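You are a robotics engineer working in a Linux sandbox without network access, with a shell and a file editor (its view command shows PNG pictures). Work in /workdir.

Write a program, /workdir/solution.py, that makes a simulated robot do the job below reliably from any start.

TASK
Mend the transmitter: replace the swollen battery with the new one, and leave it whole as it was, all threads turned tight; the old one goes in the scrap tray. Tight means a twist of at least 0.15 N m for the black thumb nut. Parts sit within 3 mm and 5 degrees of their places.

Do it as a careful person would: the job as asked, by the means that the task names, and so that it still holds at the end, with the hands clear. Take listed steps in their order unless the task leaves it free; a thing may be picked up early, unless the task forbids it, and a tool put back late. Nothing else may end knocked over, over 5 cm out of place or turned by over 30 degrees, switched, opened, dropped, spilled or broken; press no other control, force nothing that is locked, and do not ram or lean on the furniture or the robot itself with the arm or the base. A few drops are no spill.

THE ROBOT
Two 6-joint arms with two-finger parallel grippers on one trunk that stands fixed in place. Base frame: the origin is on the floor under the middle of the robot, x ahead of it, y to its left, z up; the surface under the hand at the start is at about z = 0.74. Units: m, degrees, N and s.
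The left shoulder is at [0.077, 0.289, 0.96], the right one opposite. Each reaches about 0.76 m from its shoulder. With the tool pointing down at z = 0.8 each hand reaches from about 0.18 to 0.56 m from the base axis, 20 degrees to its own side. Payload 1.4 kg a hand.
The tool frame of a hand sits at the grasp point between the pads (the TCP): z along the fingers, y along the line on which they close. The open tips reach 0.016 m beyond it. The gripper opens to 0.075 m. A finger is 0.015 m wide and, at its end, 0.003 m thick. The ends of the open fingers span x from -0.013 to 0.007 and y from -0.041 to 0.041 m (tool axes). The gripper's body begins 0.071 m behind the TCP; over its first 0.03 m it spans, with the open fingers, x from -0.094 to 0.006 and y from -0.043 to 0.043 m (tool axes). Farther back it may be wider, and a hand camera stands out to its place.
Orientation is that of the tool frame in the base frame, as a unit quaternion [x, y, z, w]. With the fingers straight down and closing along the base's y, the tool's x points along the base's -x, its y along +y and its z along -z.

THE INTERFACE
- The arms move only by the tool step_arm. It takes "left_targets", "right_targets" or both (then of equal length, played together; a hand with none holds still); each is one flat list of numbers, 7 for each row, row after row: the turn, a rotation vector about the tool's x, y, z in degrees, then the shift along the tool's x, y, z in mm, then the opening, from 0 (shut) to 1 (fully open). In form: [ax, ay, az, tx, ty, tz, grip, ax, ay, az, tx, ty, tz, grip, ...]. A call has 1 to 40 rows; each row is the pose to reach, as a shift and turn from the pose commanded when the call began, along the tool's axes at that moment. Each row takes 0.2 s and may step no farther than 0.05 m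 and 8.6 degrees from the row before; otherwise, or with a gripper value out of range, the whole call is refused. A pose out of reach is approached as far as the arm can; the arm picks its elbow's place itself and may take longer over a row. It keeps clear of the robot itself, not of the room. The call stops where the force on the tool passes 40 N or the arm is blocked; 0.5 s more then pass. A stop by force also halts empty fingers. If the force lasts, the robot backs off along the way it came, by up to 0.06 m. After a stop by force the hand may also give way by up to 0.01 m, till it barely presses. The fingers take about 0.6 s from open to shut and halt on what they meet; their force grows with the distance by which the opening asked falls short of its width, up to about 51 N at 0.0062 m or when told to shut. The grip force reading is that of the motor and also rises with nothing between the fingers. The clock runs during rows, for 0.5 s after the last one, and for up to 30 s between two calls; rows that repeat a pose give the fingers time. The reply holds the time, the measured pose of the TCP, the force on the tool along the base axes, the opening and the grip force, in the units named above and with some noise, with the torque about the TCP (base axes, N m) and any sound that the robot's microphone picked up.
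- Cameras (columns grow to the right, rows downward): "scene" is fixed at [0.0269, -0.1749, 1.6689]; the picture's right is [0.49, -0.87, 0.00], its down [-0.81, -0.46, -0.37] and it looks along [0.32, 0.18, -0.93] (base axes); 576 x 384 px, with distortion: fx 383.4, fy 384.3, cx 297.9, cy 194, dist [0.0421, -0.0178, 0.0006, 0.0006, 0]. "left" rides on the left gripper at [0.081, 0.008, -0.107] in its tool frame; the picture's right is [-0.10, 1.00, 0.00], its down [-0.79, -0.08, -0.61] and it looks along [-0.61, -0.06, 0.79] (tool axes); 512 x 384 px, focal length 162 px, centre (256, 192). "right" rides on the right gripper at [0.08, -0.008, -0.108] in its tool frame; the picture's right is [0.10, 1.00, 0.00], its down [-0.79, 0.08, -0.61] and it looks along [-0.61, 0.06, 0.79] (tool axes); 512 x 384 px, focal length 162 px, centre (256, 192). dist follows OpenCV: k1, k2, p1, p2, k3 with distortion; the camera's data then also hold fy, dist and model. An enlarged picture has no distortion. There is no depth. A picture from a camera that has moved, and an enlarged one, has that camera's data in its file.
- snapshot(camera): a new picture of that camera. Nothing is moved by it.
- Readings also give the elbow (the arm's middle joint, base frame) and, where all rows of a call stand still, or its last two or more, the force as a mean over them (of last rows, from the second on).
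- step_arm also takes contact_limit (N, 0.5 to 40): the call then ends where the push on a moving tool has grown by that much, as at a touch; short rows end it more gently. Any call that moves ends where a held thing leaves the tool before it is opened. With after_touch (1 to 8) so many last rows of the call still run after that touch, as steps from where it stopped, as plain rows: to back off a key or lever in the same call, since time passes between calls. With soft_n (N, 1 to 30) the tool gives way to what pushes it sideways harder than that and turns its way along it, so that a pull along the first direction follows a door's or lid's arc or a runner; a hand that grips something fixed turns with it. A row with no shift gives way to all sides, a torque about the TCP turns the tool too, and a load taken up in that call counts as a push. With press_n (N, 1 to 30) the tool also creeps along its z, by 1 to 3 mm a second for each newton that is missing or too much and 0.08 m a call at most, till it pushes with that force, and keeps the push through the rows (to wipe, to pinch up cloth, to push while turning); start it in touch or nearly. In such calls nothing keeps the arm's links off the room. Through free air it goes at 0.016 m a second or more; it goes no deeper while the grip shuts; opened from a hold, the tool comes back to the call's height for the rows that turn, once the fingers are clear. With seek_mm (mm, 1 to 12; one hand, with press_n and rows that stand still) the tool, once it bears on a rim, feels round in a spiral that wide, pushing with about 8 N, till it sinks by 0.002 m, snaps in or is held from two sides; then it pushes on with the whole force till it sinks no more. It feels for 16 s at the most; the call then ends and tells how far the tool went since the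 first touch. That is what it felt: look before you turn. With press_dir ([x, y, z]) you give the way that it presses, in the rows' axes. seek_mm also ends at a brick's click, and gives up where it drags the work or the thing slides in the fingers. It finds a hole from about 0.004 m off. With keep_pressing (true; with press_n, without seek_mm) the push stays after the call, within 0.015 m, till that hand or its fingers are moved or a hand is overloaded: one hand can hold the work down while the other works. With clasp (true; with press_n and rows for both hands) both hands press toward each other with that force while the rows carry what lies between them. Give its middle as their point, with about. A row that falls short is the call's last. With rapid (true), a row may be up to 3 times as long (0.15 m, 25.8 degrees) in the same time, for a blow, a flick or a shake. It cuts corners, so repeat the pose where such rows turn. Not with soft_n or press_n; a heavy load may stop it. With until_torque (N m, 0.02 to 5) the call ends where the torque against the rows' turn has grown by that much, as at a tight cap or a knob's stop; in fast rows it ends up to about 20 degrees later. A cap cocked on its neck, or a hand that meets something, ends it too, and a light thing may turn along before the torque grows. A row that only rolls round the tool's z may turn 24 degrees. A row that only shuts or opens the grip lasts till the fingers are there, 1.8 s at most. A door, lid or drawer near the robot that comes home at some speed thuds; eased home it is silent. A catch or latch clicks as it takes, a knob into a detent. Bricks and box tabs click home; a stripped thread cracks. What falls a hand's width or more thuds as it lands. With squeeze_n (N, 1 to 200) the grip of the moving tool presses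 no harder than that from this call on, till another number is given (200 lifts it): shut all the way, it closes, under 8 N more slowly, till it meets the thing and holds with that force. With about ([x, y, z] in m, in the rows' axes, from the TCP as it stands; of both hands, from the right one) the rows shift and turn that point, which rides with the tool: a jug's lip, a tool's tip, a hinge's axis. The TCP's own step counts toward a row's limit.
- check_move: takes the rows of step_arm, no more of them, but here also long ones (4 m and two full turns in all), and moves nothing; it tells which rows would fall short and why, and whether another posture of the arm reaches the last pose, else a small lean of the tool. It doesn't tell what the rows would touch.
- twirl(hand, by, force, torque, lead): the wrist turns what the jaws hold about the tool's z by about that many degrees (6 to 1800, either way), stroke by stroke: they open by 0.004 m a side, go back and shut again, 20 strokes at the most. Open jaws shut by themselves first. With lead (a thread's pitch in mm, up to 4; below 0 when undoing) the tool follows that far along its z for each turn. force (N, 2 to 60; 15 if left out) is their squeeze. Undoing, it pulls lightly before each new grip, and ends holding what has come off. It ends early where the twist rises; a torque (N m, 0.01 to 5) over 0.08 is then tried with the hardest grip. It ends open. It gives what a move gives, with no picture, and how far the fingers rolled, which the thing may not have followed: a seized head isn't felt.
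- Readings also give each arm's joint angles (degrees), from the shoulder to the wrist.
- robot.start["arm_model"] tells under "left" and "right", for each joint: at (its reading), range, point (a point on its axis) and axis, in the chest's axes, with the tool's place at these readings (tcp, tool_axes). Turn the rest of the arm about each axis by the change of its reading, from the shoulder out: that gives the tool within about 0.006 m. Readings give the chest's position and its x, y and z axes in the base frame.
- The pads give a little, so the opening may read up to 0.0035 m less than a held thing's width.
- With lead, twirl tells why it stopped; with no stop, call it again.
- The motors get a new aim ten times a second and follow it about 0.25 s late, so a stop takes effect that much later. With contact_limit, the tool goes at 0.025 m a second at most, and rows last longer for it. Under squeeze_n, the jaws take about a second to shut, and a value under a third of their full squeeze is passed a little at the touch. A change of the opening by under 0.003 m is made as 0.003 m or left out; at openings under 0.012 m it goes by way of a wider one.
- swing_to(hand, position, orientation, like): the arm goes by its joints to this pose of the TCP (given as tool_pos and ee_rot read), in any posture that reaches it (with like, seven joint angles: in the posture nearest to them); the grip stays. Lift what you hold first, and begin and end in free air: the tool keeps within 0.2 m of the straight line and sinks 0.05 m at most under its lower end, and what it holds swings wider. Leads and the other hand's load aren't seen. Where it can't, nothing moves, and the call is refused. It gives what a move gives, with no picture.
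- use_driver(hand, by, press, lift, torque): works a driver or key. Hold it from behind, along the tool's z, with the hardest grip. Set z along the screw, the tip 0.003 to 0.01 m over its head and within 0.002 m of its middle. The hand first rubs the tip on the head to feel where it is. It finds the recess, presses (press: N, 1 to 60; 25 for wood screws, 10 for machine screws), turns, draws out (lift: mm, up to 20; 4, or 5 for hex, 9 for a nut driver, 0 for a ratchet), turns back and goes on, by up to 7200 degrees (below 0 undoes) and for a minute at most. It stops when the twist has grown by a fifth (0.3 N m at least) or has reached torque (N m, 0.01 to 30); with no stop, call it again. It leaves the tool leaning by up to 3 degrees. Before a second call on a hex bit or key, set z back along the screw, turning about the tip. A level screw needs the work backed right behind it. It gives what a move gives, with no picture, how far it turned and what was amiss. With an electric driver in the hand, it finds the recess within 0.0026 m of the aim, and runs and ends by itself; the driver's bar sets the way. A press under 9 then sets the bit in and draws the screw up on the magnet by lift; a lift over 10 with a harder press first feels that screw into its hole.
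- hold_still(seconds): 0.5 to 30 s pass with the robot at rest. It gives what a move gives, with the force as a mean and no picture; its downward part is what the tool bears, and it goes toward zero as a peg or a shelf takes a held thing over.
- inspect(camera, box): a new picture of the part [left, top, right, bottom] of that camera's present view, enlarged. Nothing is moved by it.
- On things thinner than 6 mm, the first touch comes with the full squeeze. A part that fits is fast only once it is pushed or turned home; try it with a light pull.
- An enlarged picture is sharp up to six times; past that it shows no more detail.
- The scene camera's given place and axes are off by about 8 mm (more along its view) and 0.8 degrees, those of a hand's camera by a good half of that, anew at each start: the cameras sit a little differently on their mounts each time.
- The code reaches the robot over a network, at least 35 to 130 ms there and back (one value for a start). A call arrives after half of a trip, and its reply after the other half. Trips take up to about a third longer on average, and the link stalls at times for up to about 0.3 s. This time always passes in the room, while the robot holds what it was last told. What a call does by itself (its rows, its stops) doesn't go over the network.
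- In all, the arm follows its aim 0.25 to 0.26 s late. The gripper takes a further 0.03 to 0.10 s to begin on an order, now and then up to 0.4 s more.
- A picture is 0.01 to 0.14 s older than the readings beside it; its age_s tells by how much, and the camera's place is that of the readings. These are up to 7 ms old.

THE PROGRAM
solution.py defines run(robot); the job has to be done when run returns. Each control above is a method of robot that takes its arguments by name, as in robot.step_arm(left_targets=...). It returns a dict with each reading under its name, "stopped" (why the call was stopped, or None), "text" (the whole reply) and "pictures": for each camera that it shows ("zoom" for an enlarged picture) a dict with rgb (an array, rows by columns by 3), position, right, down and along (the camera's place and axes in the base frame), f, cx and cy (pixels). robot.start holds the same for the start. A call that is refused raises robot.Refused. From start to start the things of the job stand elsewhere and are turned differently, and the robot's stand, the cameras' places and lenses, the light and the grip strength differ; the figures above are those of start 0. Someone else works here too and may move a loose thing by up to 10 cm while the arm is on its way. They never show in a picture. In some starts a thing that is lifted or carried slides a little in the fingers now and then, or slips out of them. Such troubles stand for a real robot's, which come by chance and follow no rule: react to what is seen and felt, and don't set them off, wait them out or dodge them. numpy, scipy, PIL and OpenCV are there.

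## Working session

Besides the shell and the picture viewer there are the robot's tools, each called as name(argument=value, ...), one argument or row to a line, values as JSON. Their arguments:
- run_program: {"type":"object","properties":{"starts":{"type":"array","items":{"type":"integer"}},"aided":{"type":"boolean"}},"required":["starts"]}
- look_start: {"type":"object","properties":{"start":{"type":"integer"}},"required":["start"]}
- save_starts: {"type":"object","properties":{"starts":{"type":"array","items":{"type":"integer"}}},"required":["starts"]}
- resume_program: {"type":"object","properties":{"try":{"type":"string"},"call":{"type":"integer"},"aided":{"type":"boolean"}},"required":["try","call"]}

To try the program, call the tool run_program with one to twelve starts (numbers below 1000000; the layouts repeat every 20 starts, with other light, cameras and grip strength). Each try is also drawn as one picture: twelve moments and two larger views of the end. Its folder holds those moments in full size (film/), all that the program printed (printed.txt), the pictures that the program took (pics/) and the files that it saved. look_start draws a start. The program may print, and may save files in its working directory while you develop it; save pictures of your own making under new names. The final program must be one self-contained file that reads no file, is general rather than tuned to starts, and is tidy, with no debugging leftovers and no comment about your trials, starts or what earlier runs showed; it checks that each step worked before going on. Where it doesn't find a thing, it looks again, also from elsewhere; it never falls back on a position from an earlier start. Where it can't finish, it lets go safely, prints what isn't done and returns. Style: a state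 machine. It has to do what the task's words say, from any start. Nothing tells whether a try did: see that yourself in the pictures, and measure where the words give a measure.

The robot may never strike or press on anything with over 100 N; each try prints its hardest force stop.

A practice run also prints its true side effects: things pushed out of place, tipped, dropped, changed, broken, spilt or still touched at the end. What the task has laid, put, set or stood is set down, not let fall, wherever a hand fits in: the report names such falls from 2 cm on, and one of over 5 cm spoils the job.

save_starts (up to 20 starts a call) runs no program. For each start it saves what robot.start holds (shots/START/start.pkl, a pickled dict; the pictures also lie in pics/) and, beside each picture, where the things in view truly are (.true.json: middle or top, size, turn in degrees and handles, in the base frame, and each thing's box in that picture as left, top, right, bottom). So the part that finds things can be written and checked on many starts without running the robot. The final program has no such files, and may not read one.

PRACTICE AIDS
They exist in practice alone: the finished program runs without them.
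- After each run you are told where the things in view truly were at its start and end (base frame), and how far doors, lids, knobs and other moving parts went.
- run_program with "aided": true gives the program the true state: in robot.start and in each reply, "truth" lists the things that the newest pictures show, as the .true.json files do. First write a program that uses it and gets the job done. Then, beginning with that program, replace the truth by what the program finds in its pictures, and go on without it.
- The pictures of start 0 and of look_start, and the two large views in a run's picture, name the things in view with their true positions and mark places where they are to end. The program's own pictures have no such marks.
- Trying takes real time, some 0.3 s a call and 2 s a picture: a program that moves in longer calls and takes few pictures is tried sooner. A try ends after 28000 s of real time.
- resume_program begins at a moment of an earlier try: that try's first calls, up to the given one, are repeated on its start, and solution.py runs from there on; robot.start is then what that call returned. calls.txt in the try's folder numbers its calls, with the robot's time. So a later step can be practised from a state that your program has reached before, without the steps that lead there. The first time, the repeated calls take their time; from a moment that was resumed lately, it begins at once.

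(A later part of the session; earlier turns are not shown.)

```bash
cd /workdir && sed -n 1,340p src/job.py
```

```text
from things import *


# ---------------------------------------------------------------- the job

CRUISE = TABLE + 105
POSTS = (55, 15, -25)                    # bearings from which an arm looks over the table
STROKE = np.linspace(-114, 114, 13)      # the hand's turn on a nut, anticlockwise
TIGHT = 0.24                             # N m; the twist given to a nut, with a margin


def back(distance):
    return pose(None, (0, 0, -distance))


def down(force):
    return 0, 0, -force, 0, 0, 0


class Scene:
    """What is known of the things, and how it is brought up to date."""

    def __init__(self, robot):
        self.top = Top()
        self.arms = [Arm(robot, side, self.top) for side in ('left', 'right')]
        self.body, self.tray = Transmitter(), Tray()
        self.active = self.worker = None

    def others(self, *apart):
        """What stands on the table."""
        return [thing for thing in (self.body, self.tray, *self.body.parts)
                if thing.place == 'loose' and thing.pose is not None and thing not in apart]

    def use(self, arm):
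        """Only one arm is out over the table at a time."""
        if self.active not in (arm, None):
            self.active.travel(self.active.post(25, 230, 220), CRUISE + 30)
        self.active = arm

    def measure(self, arm, thing, guess, doubt, span=0, yaws=(0,), view=None):
        """The pose of a thing in the camera's frame, or None if it is not near the guess."""
        view = view or arm.picture(apply(guess, thing.corners(span)), 6)
        shape, covers, guess = thing.shape, arm.covers(thing), inv(arm.eye) @ guess
        seen, quality = locate(view, shape, guess, covers, doubt, span, yaws)
        trace_fit(arm, thing.name, view, shape, guess, seen, covers, quality)
        return seen if quality > 0.6 else None

    def accept(self, arm, thing, seen):
        """Note where a thing was seen. If it lies flat on the table, it also shows how the camera leans."""
        T = arm.eye @ seen
        if thing is self.body or (seen[2, 3] < thing.sight and abs(T[2, 3] - TABLE) < 12 and tilt_of(T) < 7 and not self.inside(T)):
            arm.level(seen, TABLE)
            T = flat(*(arm.eye @ seen)[:3, 3], yaw_of(arm.eye @ seen))
        thing.pose = T
        for part in self.body.parts:
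            if thing is self.body and part.place == 'seat':
                part.pose = T @ part.seat

    def inside(self, T):
        """The transmitter or the tray, if T lies over one of them."""
        if self.body.pose is not None and self.body.plate.distance(self.body.pose, T[:3, 3]) == 0:
            return self.body
        if self.tray.pose is not None and self.tray.distance(self.tray.pose, T[:3, 3]) == 0:
            return self.tray

    def look(self, arm, thing, span=0):
        yaws = (0, -6, 6) if span > 12 and len(thing.yaws) > 1 else (0,)
        seen = self.measure(arm, thing, thing.pose, thing.doubt, span, yaws)
        if seen is not None:
            self.accept(arm, thing, seen)
        return seen is not None

    def see(self, arm, thing, span=0):
        if not (self.look(arm, thing, span) or self.look(arm, thing, span + 20)):
            raise Trouble(f'the {thing.name} is not where it was')

    def see_load(self, arm, doubt=None):
        """Measure how the load sits in the fingers. False if it is not made out."""
        part = arm.load
        seen = self.measure(arm, part, arm.tool @ arm.held, doubt or part.doubt_in_hand)
        if seen is None:
            seen = self.measure(arm, part, arm.tool @ arm.held, (ANY, ANY, 8, 10, 10, part.doubt[5]), 12)
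        if seen is not None:
            arm.held = arm.mount @ seen
        return seen is not None

    def overlook(self, arm):
        """Look at the transmitter from above."""
        self.use(arm)
        above = flat(*self.body.pose[:3, 3], arm.bearing(self.body.pose)) @ grasp(25, 0, 115, 0)
        arm.travel(arm.drawn_in(above[None])[0], CRUISE)
        if not self.look(arm, self.body, 40):
            self.search(arm, self.body)

    def spot(self, arm, view, thing, within=700):
        """Look closely at each patch in a wide view that could be the thing."""
        eye, (area, height), places = arm.eye, thing.patch, []
        for ray, size in view.blobs(thing.colour):
            way = eye[:3, :3] @ ray
            depth = (TABLE + height - eye[2, 3]) / min(way[2], -1e-3)
            place = eye[:3, 3] + depth * way
            twin = any(type(other) is type(thing) and gap(other.pose, pose(None, place)) < 20 for other in self.others(thing))
            if depth * np.linalg.norm(way) < within and 0.3 < size * depth ** 2 / abs(way[2]) / area < 3 and self.top.bears(place) and not twin:
                places.append(place)
        for place in sorted(places, key=lambda p: np.linalg.norm(p - (eye if thing.pose is None else thing.pose)[:3, 3]))[:4]:
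            span = thing.patch_span
            close = arm.picture(place + at_height(disc(0, 0, span + 0.45 * max(thing.size)), -height, 10), 4)
            for stretch in (0, -0.07, 0.07):
                guess = flat(*(place + stretch * (place - eye[:3, 3]) - (0, 0, height)))
                seen = self.measure(arm, thing, guess, (ANY, ANY, 15, *thing.doubt[3:]), span, thing.yaws, close)
                if seen is not None and tilt_of(eye @ seen) < 12 and abs((eye @ seen)[2, 3] - TABLE) < 55:
                    self.accept(arm, thing, seen)
                    return True
        return False

    def search(self, arm, thing):
        """Look for a thing from here, then from all the posts of both arms."""
        if self.spot(arm, arm.picture(), thing):
            return
        for seeker in sorted(self.arms, key=lambda other: other is not arm):
            self.use(seeker)
            for bearing in sorted(POSTS, key=lambda bearing: 0 if thing.pose is None else gap(seeker.post(bearing), thing.pose)):
                seeker.travel(seeker.post(bearing), CRUISE + 30)
                if self.spot(seeker, seeker.picture(), thing):
                    return
        raise Trouble(f'the {thing.name} is nowhere to be seen')

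    def survey(self):
        """Look over the table with both hands, find the things and draw the map."""
        views, nearest = [], {thing: 800 for thing in (self.body, self.tray, self.body.new)}
        for arm in self.arms:
            self.use(arm)
            arm.calibrate()
            levelled = False
            for bearing in POSTS:
                arm.travel(arm.post(bearing), CRUISE + 30)
                if arm.mount_quality < 0.85:
                    arm.calibrate()
                view = arm.picture()
                views.append((arm, arm.read, view))
                for thing, distance in nearest.items():
                    first = thing is self.body and not levelled
                    if self.spot(arm, view, thing, 800 if first else 0.85 * distance):
                        nearest[thing], levelled = np.linalg.norm((thing.pose - arm.eye)[:3, 3]), levelled or first
        for thing in nearest:
            if thing.pose is None:
                self.search(self.active, thing)
        for arm, read, view in views:
            eye = arm.true(read) @ arm.mount
            self.top.note(view, eye, arm.covers(), self.body)
        trace_survey(self, views)


class Planner(Scene):
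    """Chooses arms, grasps and places by what they cost."""

    def strain(self, arm, tools, *apart):
        """The cost of working at each tool pose: infinite where the joints or the hand lack room."""
        spare = np.minimum(arm.spare(tools), arm.spare(tools @ back(30)))
        points = apply(tools, hand_points(50))
        clear = (spare > 4) & self.top.clear(points) & (points[..., 4:, 2] > TABLE + 10).all(-1)
        for thing in self.others(*apart):
            clear &= ((thing.distance(thing.pose, points) > 6) | (points[..., 2] > TABLE + thing.size[2] + 4)).all(-1)
        clear &= (self.top.bears(points) | (np.abs(points[..., 1]) < 560)).all(-1)
        off_mount = np.maximum(points[..., 0] - MOUNT[0], points[..., 2] - MOUNT[1])
        clear &= off_mount[..., :-4].min(-1) > 5
        return np.where(clear, 100 / spare.clip(4, 25) + (20 - off_mount.min(-1)).clip(0) / 4, np.inf)

    def crowding(self, thing, poses):
        """The cost of laying a thing at each pose: infinite where it has no room."""
        points = apply(poses, thing.dots())
        room = np.minimum(Top.at(self.top.to_edge, points) - 20, Top.at(self.top.to_tall, points) - 10)
        taken = [(other, other.pose) for other in self.others(thing)]
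        taken += [(part, part.spot) for part in self.body.parts if part is not thing and part.spot is not None]
        for other, T in taken:
            room = np.minimum(room, other.distance(T, points))
        room = room.min(-1)
        return np.where(room > 14, (28 - room).clip(0), np.inf)

    def spots(self, arm, part):
        """The free poses of a part on the table near an arm, and their costs."""
        cells = Top.CELLS[::2, ::2].reshape(-1, 3)
        radius = np.linalg.norm(cells[:, :2] - arm.base[:2], axis=1)
        x, y, z = cells[(radius > 240) & (radius < 540)].T
        poses = flat(x[:, None], y[:, None], TABLE, np.arange(0, 360, 30)).reshape(-1, 4, 4)
        costs = self.crowding(part, poses)
        return poses[costs < np.inf], costs[costs < np.inf]

    def goals(self, arm, part, to):
        """The poses at which a part may end, and their costs."""
        if to == 'table':
            poses, costs = self.spots(arm, part)
            other, = (other for other in self.arms if other is not arm)
            shared = (540 - np.linalg.norm(poses[:, :2, 3] - other.base[:2], axis=1)).clip(0)
            return poses, costs + gap(poses, self.body.pose) / 25 + shared / 12
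        if to == 'tray':
            return flat(*self.tray.pose[:2, 3], TABLE + self.tray.floor, np.arange(0, 360, 15)), np.zeros(24)
        turns = np.arange(0, 360, 30) if isinstance(part, Round) else np.zeros(1)
        return self.body.pose @ part.seat @ flat(0, 0, 0, turns), 0 * turns

    def puts(self, arm, part, to, goals, grip):
        """The cost of putting the part at each goal with this grasp."""
        poses, costs = goals
        host = {'seat': self.body, 'tray': self.tray}.get(to)
        return costs + self.strain(arm, poses @ grip, part, host) * (2 if to == 'seat' else 1)

    def picks(self, arm, part, grasps):
        """The grasps that the arm can take on the part, the cheapest first."""
        host = self.inside(part.pose)
        options = [(cost + self.strain(arm, part.pose @ grip, part, host), grip) for grip, cost in grasps]
        return sorted((option for option in options if option[0] < np.inf), key=lambda option: option[0])

    def choose(self, part, to):
        """The arm, grasp, destination and goals for an errand, or for its first leg if it needs two."""
        arms = self.arms if isinstance(part, Battery) else [self.worker]
        ends = {arm: self.goals(arm, part, to) for arm in arms}
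        grasps = part.grasps + part.far_grasps * (not self.inside(part.pose))
        options = [(np.inf,)]
        for arm in arms:
            for cost, grip in self.picks(arm, part, part.grasps if to == 'seat' else grasps)[:3 if to == 'table' else None]:
                options.append((cost + self.puts(arm, part, to, ends[arm], grip).min(initial=np.inf), arm, grip, to, ends[arm]))
        if min(option[0] for option in options) > (30 if to != 'table' else 1000):
            lasts = [(arm, grip, cost + self.puts(arm, part, to, ends[arm], grip).min(initial=np.inf)) for arm in arms for grip, cost in part.grasps]
            for arm in self.arms:
                picks = self.picks(arm, part, grasps)[:3]
                if picks:
                    poses, costs = self.spots(arm, part)
                    seconds = [cost + self.strain(second, poses @ grip, part) for second, grip, cost in lasts if cost < np.inf]
                    goals = poses, costs + np.min(seconds + [costs + np.inf], 0) + gap(poses, part.pose) / 100
                    options += [(10 + cost + self.puts(arm, part, 'table', goals, grip).min(initial=np.inf), arm, grip, 'table', goals) for cost, grip in picks]
        cost, *plan = min(options, key=lambda option: option[0])
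        if cost == np.inf:
            raise Trouble(f'no way is seen to bring the {part.name} to the {to}')
        trace('plan', part.name, to, cost, plan[0].side, plan[1], plan[2])
        return plan

    def labour(self, arm, poses):
        """The worst strain of the work on the transmitter at each pose."""
        worst = []
        for part in (self.body.plate, self.body.board, self.body.old):
            worst.append(np.min([self.strain(arm, poses @ part.seat @ grip, *self.others()) for grip, _ in part.grasps[:4]], 0))
        for part in self.body.knobs + self.body.nuts:
            seats = poses @ part.seat
            turns = [flat(*np.moveaxis(seats[..., :3, 3], -1, 0), arm.bearing(seats) + yaw) @ grasp(0, 0, 6, 0) for yaw in (-75, 0, 75)]
            strains = [self.strain(arm, tools, *self.others()) for tools in turns]
            worst.append(np.max(strains, 0) if isinstance(part, Nut) else np.min(strains, 0))
        return np.max(worst, 0)

    def workplace(self):
        """The arm that is to do the work, and where the transmitter has to stand for it."""
        body = self.body
        strain, arm = min(((self.labour(arm, body.pose), arm) for arm in self.arms), key=lambda option: option[0])
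        trace('labour', [self.labour(arm, body.pose).round(1) for arm in self.arms])
        if strain < 11:
            return arm, body.pose
        x, y, yaw = (axis.ravel() for axis in np.meshgrid(np.arange(-200, 101, 20), np.arange(-200, 201, 20), np.arange(-60, 61, 15)))
        poses, halfway = (flat(body.pose[0, 3] + k * x, body.pose[1, 3] + k * y, TABLE, yaw_of(body.pose) + k * yaw) for k in (1, 0.5))
        costs = self.crowding(body, poses) / 2 + np.hypot(x, y) / 12 + np.abs(yaw) / 8
        free = (costs < np.inf) & (self.crowding(body, halfway) <= max(14, self.crowding(body, body.pose)))
        poses, costs, options = poses[free], costs[free], [(3 * strain + 20, arm, body.pose)]
        for arm in self.arms:
            for cost, grip in self.picks(arm, body, body.grasps)[:2] * len(poses[:1]):
                total = cost + costs + 3 * self.labour(arm, poses) + self.strain(arm, poses @ grip, body)
                options.append((total.min(), arm, poses[total.argmin()]))
        cost, arm, goal = min(options, key=lambda option: option[0])
        trace('workplace', cost, arm.side, goal)
        if cost == np.inf:
            raise Trouble('the transmitter is out of reach')
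        return arm, goal

    def reserve(self):
        """Keep places for the big parts before the small ones are laid down."""
        for part in (self.body.plate, self.body.board):
            goals = self.goals(self.worker, part, 'table')
            costs = self.puts(self.worker, part, 'table', goals, part.grasps[0][0])
            if costs.min(initial=np.inf) == np.inf:
                raise Trouble(f'there is no room for the {part.name}')
            part.spot = goals[0][costs.argmin()]


class Job(Planner):
    """The state machine: each state is a method that returns the next one."""

    def __init__(self, robot):
        super().__init__(robot)
        self.home = self.bench = None
        self.arm = self.part = self.to = self.grip = self.targets = self.goal = self.route = None
        self.troubles = self.errands = 0

    def run(self, state):
        while state:
            trace_state(self, state)
            try:
                state = state()
            except Trouble as trouble:
                print(f'{state.__name__}: {trouble}')
                self.troubles += 1
                state = self.report if state == self.finish else self.recover if self.troubles < 20 else self.finish

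    def to_do(self):
        """The parts that are still to be handled, in order, each with the place it is to go to."""
        body, errands = self.body, []
        layers = body.knobs + body.nuts + [body.plate, body.board]
        if body.old.place != 'tray' or not body.new.fast:
            errands += [(part, 'table') for part in body.parts if part.place == 'loose' and part.pose is not None and self.inside(part.pose) is body and part is not body.old]
            errands += [(part, 'table') for part in layers if part.place == 'seat']
            errands += [(body.old, 'tray')] * (body.old.place != 'tray')
        return errands + [(part, 'seat') for part in [body.new, body.board, body.pad, body.plate] + body.nuts + body.knobs if not part.fast]

    # Before and after the work.

    def prepare(self):
        self.survey()
        self.overlook(min(self.arms, key=lambda arm: np.linalg.norm(arm.base[:2] - self.body.pose[:2, 3])))
        self.home = self.body.pose
        self.worker, self.bench = self.workplace()
        return self.slide if gap(self.bench, self.home) > 0 else self.lay_out

    def slide(self):
        """Take the transmitter by its lug and slide it to the bench, bearing half of its weight."""
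        arm, body = self.worker, self.body
        self.use(arm)
        options = [(cost + self.strain(arm, self.bench @ grip, body), grip) for cost, grip in self.picks(arm, body, body.grasps)]
        cost, grip = min(options + [(np.inf, None)], key=lambda option: option[0])
        if cost == np.inf:
            raise Trouble('the lug is out of reach')
        arm.grip = body.opening
        arm.travel(body.pose @ grip @ back(45), CRUISE)
        self.see(arm, body, 30)
        self.reach(arm, body, grip, 14)
        for _ in range(3):
            goal = self.bench @ inv(body.pose) @ arm.tool
            way = (goal - arm.tool)[:2, 3]
            arm.move(goal, 7, push=(*(3 * way / np.linalg.norm(way)), 3, 0, 0, 0))
            body.pose = arm.tool @ inv(grip)
            self.see(arm, body, 10)
            if gap(body.pose, self.bench) < 10:
                break
        arm.open(body.opening)
        arm.move(arm.tool @ back(45))
```

```bash
cd /workdir && sed -n 340,681p src/job.py; cat src/dbg.py; cat x/stair.py x/stop.py show.sh states.sh
```

```text
        arm.move(arm.tool @ back(45))
        self.see(arm, body, 10)
        return self.lay_out if self.to_do() else self.finish

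    def lay_out(self):
        self.reserve()
        trace_map(self)
        return self.plan

    def finish(self):
        """Lay down whatever is held, and take the hands away."""
        arm = self.active
        if arm.load:
            arm.touch_down(300)
            arm.load.place, arm.load = 'loose', None
        arm.open(min(OPEN, arm.width + 12))
        self.use(None)
        return self.report

    def report(self):
        for part, to in self.to_do():
            print(f'Not done: the {part.name} is still to go to the {to}.')
        if not self.to_do():
            print('The battery is changed and the transmitter is whole.')

    def recover(self):
        """Get clear of the work, and see how things stand."""
        arm = self.active
        if arm.has_lost_load():
            part, arm.load = arm.load, None
            part.place, part.pose = 'loose', flat(*(arm.tool @ arm.held)[:2, 3], TABLE)
        if not arm.load:
            arm.open(min(OPEN, max(arm.grip, arm.width + 12)))
        arm.move(arm.drawn_in(raised(arm.tool, max(0, CRUISE - arm.tool[2, 3]))[None])[0], 10)
        if self.worker is None:
            return self.prepare
        if arm.load:
            self.to, self.targets = 'table', self.goals(arm, self.part, 'table')
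            return self.carry
        self.overlook(self.worker)
        return self.plan

    # Fetching a part.

    def plan(self):
        self.errands += 1
        if self.errands > 60:
            return self.finish
        if not self.to_do():
            self.bench = self.home
            moved = gap(self.body.pose, self.home) > 30 or abs(yaw_of(inv(self.home) @ self.body.pose)) > 15
            return self.slide if moved else self.finish
        self.part, to = self.to_do()[0]
        self.arm, self.grip, self.to, self.targets = self.choose(self.part, to)
        self.route = None
        return self.approach

    def approach(self):
        arm, part, before = self.arm, self.part, self.part.pose
        self.use(arm)
        arm.grip = part.opening
        arm.travel(arm.drawn_in((part.pose @ self.grip @ back(part.size[2] + 25))[None])[0], CRUISE)
        thing = self.body if part.place == 'seat' else part
        if not self.look(arm, thing, 30):
            self.search(arm, thing)
            return self.plan
        if gap(before, part.pose) > 25 or arm.spare(part.pose @ self.grip) < 4:
            return self.plan
        if part.place == 'seat' and isinstance(part, Nut):
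            arm.move(part.pose @ self.grip @ back(5), 10)
            return self.screw if self.to == 'seat' else self.unscrew
        return self.pry if part.fast and part.snaps else self.pick

    def reach(self, arm, thing, grip, above, ground=None):
        """Lower the open fingers round a thing from that far above, to the ground if its height is given, and shut them."""
        arm.move(thing.pose @ grip @ back(above + 4), 12)
        self.see(arm, self.body if thing.place == 'seat' else thing)
        goal = thing.pose @ grip
        arm.settle(goal @ back(above + 4), 1.5)
        if ground is not None:
            goal = raised(goal, ground + 4 - apply(grip, (0, 0, TIPS))[2])
        arm.move(goal, 6)
        arm.settle(goal, 1.2)
        if ground is not None and not arm.touch_down(12):
            raise Trouble(f'the fingers meet no ground beside the {thing.name}')
        arm.shut(thing)

    def take(self, T):
        """Note that the fingers hold the part, which is at T."""
        arm, part = self.arm, self.part
        arm.load, arm.held, part.place, part.fast = part, inv(arm.tool) @ T, 'hand', False

    def pick(self):
        arm, part = self.arm, self.part
        if part.place == self.to == 'seat':
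            self.reach(arm, part, raised(self.grip, 4), part.size[2])
            self.take(part.pose)
            return self.press
        if isinstance(part, Round):
            self.reach(arm, part, self.grip, part.size[2], 0)
            self.take(arm.tool @ inv(self.grip))
            self.see_load(arm, (5, 1, 0.3, 1, 1, 0.1))
        else:
            self.reach(arm, part, self.grip, part.size[2])
            self.take(part.pose)
        return self.lift

    def lift(self):
        arm, part = self.arm, self.part
        host = self.inside(arm.tool @ arm.held)
        arm.move(raised(arm.tool, part.entry + 8), 4)
        self.see_load(arm)
        if host is self.body and part is not self.body.plate:
            self.see(arm, self.body, 6)
            if self.offset(arm.tool @ arm.held)[2, 3] < 4:
                arm.touch_down(40)
                arm.load, part.place, part.fast = None, 'seat', True
                raise Trouble(f'the {part.name} sticks in the housing')
        return self.carry

    def pry(self):
        """Lever a part out of its push fit: the fingertips bear on the transmitter, so that it stays down."""
        arm, part = self.arm, self.part
        self.reach(arm, part, self.grip @ pose(None, (5, 0, 0)), part.size[2], part.ground)
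        start, held = arm.tool, inv(arm.tool) @ part.pose
        for tilt in (3, 7, 12, 18):
            if 'pop' not in arm.heard:
                arm.move(start @ pose(None, (-5, 0, 0)) @ pose(turn([0, -tilt, 0])) @ pose(None, (5, 0, 0)), push=down(3))
        if 'pop' not in arm.heard:
            raise Trouble(f'the {part.name} does not come out')
        arm.move(raised(arm.tool, 5))
        self.take(flat(*(arm.tool @ held)[:3, 3], yaw_of(part.pose)))
        return self.lift

    def stroke(self, way):
        """The joints for one turn of the hand on the nut, corrected by a look at both ends and the middle."""
        arm, nut, routes = self.arm, self.part, []
        yaws = arm.bearing(nut.pose) + way * STROKE

        def poses(yaws):
            return flat(*nut.pose[:3, 3], yaws) @ grasp(0, 0, 5, 0)

        for k in (12, 6, 0):
            arm.go(arm.route(poses(np.linspace(arm.q[0] + arm.q[5], yaws[k], 8))), learn=0.3, rapid=True)
            self.see(arm, self.body, 6)
            routes.append(arm.route(poses(yaws)))
        weights = [np.interp(np.arange(13), (0, 6, 12), row) for row in np.eye(3)[::-1]]
        return list(np.einsum('rk,rkj->kj', weights, routes))

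    def grip_nut(self, way):
        """Take the nut at the start of a stroke. The stroke is measured anew when the nut has strayed from it."""
        arm, nut = self.arm, self.part
        if self.route is not None:
            arm.go(self.route[::-1][np.abs(np.array(self.route)[::-1, 5] - arm.q[5]).argmin():], rapid=True)
            self.see(arm, self.body, 6)
            trace('stray', gap(arm.true(arm.forward(self.route[0])), nut.pose), gap(arm.tool, nut.pose))
        if self.route is None or gap(arm.true(arm.forward(self.route[0])), nut.pose) > 2.5:
            self.route = self.stroke(way)
        if gap(arm.tool, nut.pose) > 2.5:
            arm.settle(arm.true(arm.forward(self.route[0])), 2)
        arm.shut(nut)

    def unscrew(self):
        """One stroke. From the turn on where the thread may end, a light lift tells whether the nut is free."""
        arm, nut = self.arm, self.part
        self.grip_nut(1)
        start = arm.q[5]
        whole = arm.send(arm.aims_for(self.route[1:]), rapid=True)
        nut.turned += abs(arm.q[5] - start)
        if whole and nut.turned > nut.full_turn:
            self.see(arm, self.body, 6)
            low = arm.tool[2, 3]
            arm.move(raised(arm.tool, 6), 3)
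            self.see(arm, self.body, 6)
            rise = arm.tool[2, 3] - low
            trace('rise', rise)
            if rise > 3:
                self.take(raised(nut.pose, nut.sunk + rise))
                return self.lift
            arm.go(self.route[-1:])
        arm.open(nut.opening)
        if nut.turned > 2 * nut.full_turn:
            raise Trouble('the nut does not come off')
        return self.unscrew

    # Delivering it.

    def carry(self):
        arm, part = self.arm, self.part
        self.use(arm)
        poses, costs = self.targets
        if self.to == 'table' and part.spot is not None and self.puts(arm, part, 'table', (part.spot, 0), inv(arm.held)) < np.inf:
            poses, costs = part.spot[None], np.zeros(1)
        costs = self.puts(arm, part, self.to, (poses, costs), inv(arm.held)) + np.abs(arm.joints_for(poses @ inv(arm.held))[:, 5] - arm.q[5]) / 40
        if costs.min(initial=np.inf) == np.inf:
            raise Trouble(f'the {part.name} cannot be brought to the {self.to} in this grasp')
        self.goal = poses[costs.argmin()].copy()
        arm.travel(arm.drawn_in((raised(self.goal, part.lead_in if self.to == 'seat' else 35) @ inv(arm.held))[None])[0], CRUISE)
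        self.see_load(arm)
        host = {'seat': self.body, 'tray': self.tray}.get(self.to)
        if host:
            before = host.pose
            if not self.look(arm, host, 30):
                self.search(arm, host)
            if gap(before, host.pose) > 25 or self.active is not arm or gap(arm.tool @ arm.held, self.goal) > 60:
                self.targets = self.goals(arm, part, self.to)
                return self.carry
        return self.insert if self.to == 'seat' else self.set_down

    def set_down(self):
        arm, part = self.arm, self.part
        if self.to == 'tray':
            self.goal[:2, 3] = self.tray.pose[:2, 3]
        arm.move(raised(self.goal, 7) @ inv(arm.held), 10)
        if not arm.touch_down(30):
            raise Trouble(f'the {part.name} meets no ground')
        trace('ground', (arm.tool @ arm.held)[2, 3] - self.goal[2, 3])
        if (arm.tool @ arm.held)[2, 3] > self.goal[2, 3] + 10:
            self.top.block(apply(self.goal, part.dots()))
            part.spot = None
            raise Trouble(f'something lies under the {part.name}')
        return self.release

    def offset(self, T):
        """The part's pose T in the frame of its seat; a round part may be turned any way."""
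        T = inv(self.body.pose @ self.part.seat) @ T
        return T @ flat(0, 0, 0, -yaw_of(T)) if isinstance(self.part, Round) else T

    def above_seat(self, height):
        """The tool's pose that holds the load at that height over its seat."""
        arm = self.arm
        now = arm.tool @ arm.held
        return now @ inv(self.offset(now)) @ flat(0, 0, height) @ inv(arm.held)

    def align(self, height):
        arm, part = self.arm, self.part
        self.see(arm, self.body, 10)
        if not self.see_load(arm):
            raise Trouble(f'the {part.name} is not made out in the fingers')
        for _ in range(10):
            error = apply(self.offset(arm.tool @ arm.held), part.keys) - part.keys - (0, 0, height)
            trace('align', part.name, self.offset(arm.tool @ arm.held), np.abs(error).max(0))
            if np.linalg.norm(error[:, :2], axis=1).max() < part.play and np.abs(error[:, 2]).max() < 1.3:
                return
            if np.abs(error).max() > 5:
                arm.move(self.above_seat(height), 6, learn=0.3)
            elif not arm.nudge(self.above_seat(height)):
                return
            self.see(arm, self.body)

    def insert(self):
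        arm, part = self.arm, self.part
        arm.move(self.above_seat(part.entry + 8), 10, learn=0.3)
        for attempt in range(4):
            self.align(part.entry + 2.5)
            trace_look(self)
            for height in (part.entry - 5, part.sunk):
                arm.move(self.above_seat(height), 1.5 if height == part.entry - 5 else 3, push=down(2))
                left = self.offset(arm.tool @ arm.held)[2, 3] - height
                trace('sunk', height, left)
                trace_look(self)
                if left > 1.5:
                    break
            else:
                return self.press if part.snaps else self.release
            arm.move(raised(arm.tool, part.entry + 3 - height - left), 4)
        raise Trouble(f'the {part.name} does not go in')

    def press(self):
        """Push a part home, harder each time, till its snap is heard."""
        arm, part = self.arm, self.part
        arm.touch_down(6)
        for force in part.forces:
            if 'snap' not in arm.heard:
                arm.press(force)
                trace_look(self)
        part.fast = 'snap' in arm.heard
        return self.release

    def release(self):
        arm, part = self.arm, self.part
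        part.pose, arm.load, part.place, part.spot = arm.tool @ arm.held, None, 'loose', None
        arm.open(part.opening)
        arm.move(arm.tool @ back(part.size[2] + 12), 10)
        self.review(part)
        return self.plan

    def review(self, part):
        """Look where a part has come to lie, and name its place."""
        arm, snapped, part.fast = self.arm, part.fast, False
        if self.inside(part.pose) is self.body and part is not self.body.plate:
            relative = inv(self.body.pose) @ part.pose
            self.see(arm, self.body)
            part.pose = self.body.pose @ relative
        self.see(arm, part, 6)
        host = self.inside(part.pose)
        if host is self.body:
            off = self.offset(part.pose)
            trace('review', off)
            trace_truth(part.name[-5:])
            if np.linalg.norm(off[:2, 3]) < 2.5 and off[2, 3] < part.sunk + 2 and np.linalg.norm(turn_of(off)) < 3:
                part.place, part.pose = 'seat', self.body.pose @ part.seat
                part.fast = snapped if part.snaps else not isinstance(part, Nut)
        elif host is self.tray:
            part.place = 'tray'

    def screw(self):
        """One stroke, which ends early when the nut begins to bear."""
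        arm, nut = self.arm, self.part
        self.grip_nut(-1)
        start = arm.q[5]
        whole = arm.send(arm.aims_for(self.route[1:], down(2)), rapid=True, until_torque=0.12)
        nut.turned -= abs(arm.q[5] - start)
        trace('screwed', nut.turned, arm.twist())
        trace_look(self)
        bears = not whole or arm.twist() > 0.1
        arm.open(nut.opening)
        if nut.turned < -nut.full_turn:
            raise Trouble('the nut does not bite')
        return self.tighten if bears else self.screw

    def tighten(self):
        """Turn the nut in short steps till the wrist feels it tight, and see that it is down on the plate."""
        arm, nut = self.arm, self.part
        self.grip_nut(-1)
        for a, b in zip(self.route[:6], self.route[1:]):
            for q in ((a + b) / 2, b):
                if not nut.fast and arm.send(arm.aims_for([q], down(3))):
                    trace('twist', arm.twist())
                    nut.fast = arm.twist() > TIGHT
        arm.open(nut.opening)
        if not nut.fast:
            return self.screw
        arm.move(arm.tool @ back(20), 10)
        self.see(arm, self.body, 6)
        seen = self.measure(arm, nut, nut.pose, (0.2, 0.2, 5, 1, 1, 0.1))
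        trace('nut height', None if seen is None else self.offset(arm.eye @ seen))
        trace_truth('nut')
        if seen is None or self.offset(arm.eye @ seen)[2, 3] > 2:
            nut.fast = False
            raise Trouble('the nut is not down on the plate')
        return self.plan
import io, base64, traceback, pickle, time
np.set_printoptions(precision=1, suppress=True, linewidth=220)
RESUME = None
class Dev:
    robot = None; n = 0; truth = []; logs = []
def fmt(x):
    if isinstance(x, np.ndarray) and x.shape == (4, 4): return f'[{x[0,3]:.1f} {x[1,3]:.1f} {x[2,3]:.1f} y{yaw_of(x):.1f} t{min(tilt_of(x),180-tilt_of(x)):.1f}]'
    if isinstance(x, (float, np.floating)): return f'{x:.2f}'
    return str(x)
def trace(*a):
    print(f'{Dev.robot.calls if Dev.robot else 0:4d}', *[fmt(x) for x in a])
def trace_move(a):
    r = a.reply
    print(f'{Dev.robot.calls:4d}     . {a.side[0]} t{r["time_s"]:.0f}', fmt(a.tool), 'F', np.array(r[a.side + '_ft_force']), 'Mz', r[a.side + '_wrist_torque'][2], f'w{a.width:.1f}', 'lead', np.array2string(a.aim - a.q, precision=2))
def overlay(view, shape, T, covers, text=''):
    k = 1 if view.size[0] > 600 else 1.5
    im = cv2.resize(view.rgb, None, fx=k, fy=k, interpolation=cv2.INTER_CUBIC)[..., ::-1].copy()
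    seen = shape.seen_from(inv(T)[:3, 3])
    i, uv, n = edges_in(view, seen, T, covers)
    if len(i):
        off, st = match(view, uv, n, seen.contrasts[i], 3)
        for p, o, s in zip(uv, off, st):
            cv2.circle(im, tuple(np.round(((p + 0.5) * k - 0.5) * 8).astype(int)), 9, (0, 255, 0) if abs(o) < 1.3 and s > 3 else (0, 0, 255), -1, cv2.LINE_AA, 3)
    cv2.putText(im, text, (5, im.shape[0] - 8), 0, 0.7, (0, 255, 255), 2)
    return im
def trace_fit(arm, name, view, shape, guess, T, covers, quality):
    d = inv(guess) @ T
    trace('   fit', name, f'q={quality:.2f}', 'd', d[:3, 3], turn_of(d), 'at', arm.eye @ T, 'lean', turn_of(arm.lean), f'lift {arm.lift:.1f}')
    tag = f'fit_{Dev.robot.calls:04d}_{name.replace(" ", "")}'
    cv2.imwrite(tag + '.jpg', overlay(view, shape, T, covers, f'{name} {quality:.2f}'))
    Dev.logs.append(dict(call=Dev.robot.calls, name=name, rgb=cv2.imencode('.png', view.rgb)[1], f=view.f, centre=view.centre, guess=guess, T=T, covers=covers, quality=quality, tool=arm.tool, mount=arm.mount))
def trace_truth(*names):
    H = [t for t in Dev.truth if t['name'] == 'transmitter housing']
    S = flat(*(1000 * np.array(H[0]['centre'][:2])), 740, H[0]['yaw']) @ flat(0, -37.5, 0) if H else None
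    for t in Dev.truth:
        if 'centre' in t and any(n in t['name'] for n in names):
            c = 1000 * np.array(t['centre'])
            if H and len(names) == 1 and np.abs(apply(inv(S), c)[:2]).max() > 100: continue
            print('        truth', t['name'], c, 'yaw', t['yaw'], 'tilt', t['tilt'], *(('rel', apply(inv(S), c)) if H else ()))
class Proxy:
    def __init__(self, r): self.r = r; self.start = r.start; self.Refused = r.Refused; self.calls = 0; self.t = 0
    def __getattr__(self, name):
        f = getattr(self.r, name)
        def g(**k):
            self.calls += 1; out = f(**k); self.t = out.get('time_s', self.t)
            if out.get('truth'): Dev.truth = out['truth']
            extra = [l for l in out['text'].split('\n') if l and not l.startswith(('left_', 'right_', 'chest', 'time', 'left joints', 'right joints', 'stops so'))]
            if extra and name not in ('snapshot', 'inspect'): print(f'{self.calls:4d}  ##', name, extra)
            return out
        return g
def trace_state(job, state):
    robot = Dev.robot
    print(f'{robot.calls:4d} == {state.__name__} t={robot.t:.0f} cpu={time.process_time():.0f}', getattr(job.part, 'name', ''), job.to)
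    class P(pickle.Pickler):
        def persistent_id(self, o):
            if o is robot: return 'robot'
            if isinstance(o, type) and globals().get(o.__name__) is o: return o.__name__
    for a in job.arms: a.reply = {k: v for k, v in a.reply.items() if k not in ('pictures', 'truth')}
    with open(f'ck_{robot.calls:04d}_{state.__name__}.pkl', 'wb') as f: P(f).dump((job, state.__name__))
    if STOP and STOP(job, state.__name__): raise SystemExit
STOP = None
def run(robot):
    Dev.robot = p = Proxy(robot); Dev.truth = robot.start.get('truth') or []
    try:
        if RESUME:
            class U(pickle.Unpickler):
                def persistent_load(self, k): return p if k == 'robot' else globals()[k]
            p.calls = RESUME[0]
            job, name = U(io.BytesIO(zlib.decompress(base64.b64decode(RESUME[1])))).load()
            job.run(getattr(job, START or name))
        else:
            job = Job(p); job.run(job.prepare)
    except SystemExit: print('STOPPED')
    except Exception: print(traceback.format_exc())
    finally:
        pickle.dump(Dev.logs, open('log.pkl', 'wb'))
        print(' ' * 1500)
import zlib
START = None
def trace_survey(job, views):
    for t in (job.body, job.tray, job.body.new): trace('FOUND', t.name, t.pose)
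    pickle.dump([(a.side, a.true(read) @ a.mount, cv2.imencode('.png', v.rgb)[1], a.covers()) for a, read, v in views], open('survey.pkl', 'wb'))
    cv2.imwrite('map.png', draw_map(job))
def draw_map(job, k=4):
    top = job.top
    im = np.zeros(top.bare.shape + (3,), np.uint8) + 60
    im[top.to_edge > 0] = (150, 110, 80); im[top.bare] = (220, 160, 110); im[top.white] = (200, 200, 200); im[top.to_tall == 0] = (200, 100, 220)
    im = cv2.resize(im[::-1, ::-1].copy(), None, fx=k, fy=k, interpolation=cv2.INTER_NEAREST)
    px = lambda P: np.c_[(805 - P[:, 1]) * k / 10, (995 - P[:, 0]) * k / 10].round().astype(np.int32)
    for t in (job.body, job.tray, *job.body.parts):
        for T, c in ((t.pose if t.place in ('loose', 'tray') else None, (0, 0, 0)), (t.spot, (0, 255, 255))):
            if T is not None: cv2.polylines(im, [px(apply(T, t.corners()[:4]))], True, c)
    return im
def trace_map(job): cv2.imwrite(f'map_{Dev.robot.calls:04d}.png', draw_map(job))
def trace_look(job):
    if Dev.truth:
        job.arm.picture(); trace_truth(job.part.name.split()[0] if 'batt' in job.part.name else job.part.name[-5:])
def trace_move(a): pass
def pry(self):
    arm = self.arm; q0 = arm.q.copy(); out = []
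    scale = np.array([.7, 1.4, 1.1, 1, 1, 1])
    seq = list(np.arange(0, 1.21, .1)) + list(np.arange(1.1, -1.21, -.1)) + list(np.arange(-1.1, 1.21, .1)) + [0.8, 0.4, 0, -.4, -.8, -1.2, -1.6, -1.2, -.8, -.4, 0, .4, .8, 1.2, 1.6, -1.2, 1.2, -.9, .9]
    for k, s in enumerate(seq):
        arm.send([q0 + s * scale * (1, -1, 1, 1, 1, 1)])
        seen = self.measure(arm, self.body, self.body.pose, self.body.doubt, 8) if k % 2 == 0 or k > 60 else None
        out.append((arm.aim.copy(), arm.q.copy(), arm.reply['left_joint angles'], arm.read.copy(), seen))
    pickle.dump((out, arm.mount), open('stair.pkl', 'wb'))
    raise SystemExit
Job.pry = pry
def trace_fit(*a): pass
STOP = lambda job, name: job.troubles >= 2 or job.errands > 26
#!/bin/bash
# show.sh run_dir from to [width]: compact log
awk -v a=$2 -v b=$3 '{ if ($1 ~ /^[0-9]+$/) n=$1; if (n>=a && n<=b) print }' /workdir/runs/$1/printed.txt | sed -E 's/ +/ /g; s/ lead \[.*//; s/ lean \[.*//; s/\[ /[/g' | cut -c1-${4:-130}
#!/bin/bash
# states.sh run_prefix: errands and troubles
for d in /workdir/runs/$1*; do echo "--- $(basename $d)"; grep -E "== (approach|slide|report|finish)|^[A-Za-z_ ]+: |Error|##" $d/printed.txt | grep -v -E "heard: (pop|snap)'\]|twist|torque" | sed -E 's/ cpu=[0-9]+//; s/== approach //; s/ +/ /g; s/(stick|thumb|face|screen|key) //; s/ battery//' | cut -c1-${2:-110} | awk '/^ ?[0-9]+ t=/{printf "%s;", $0; next} {print "\n   " $0}'; echo; done
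```

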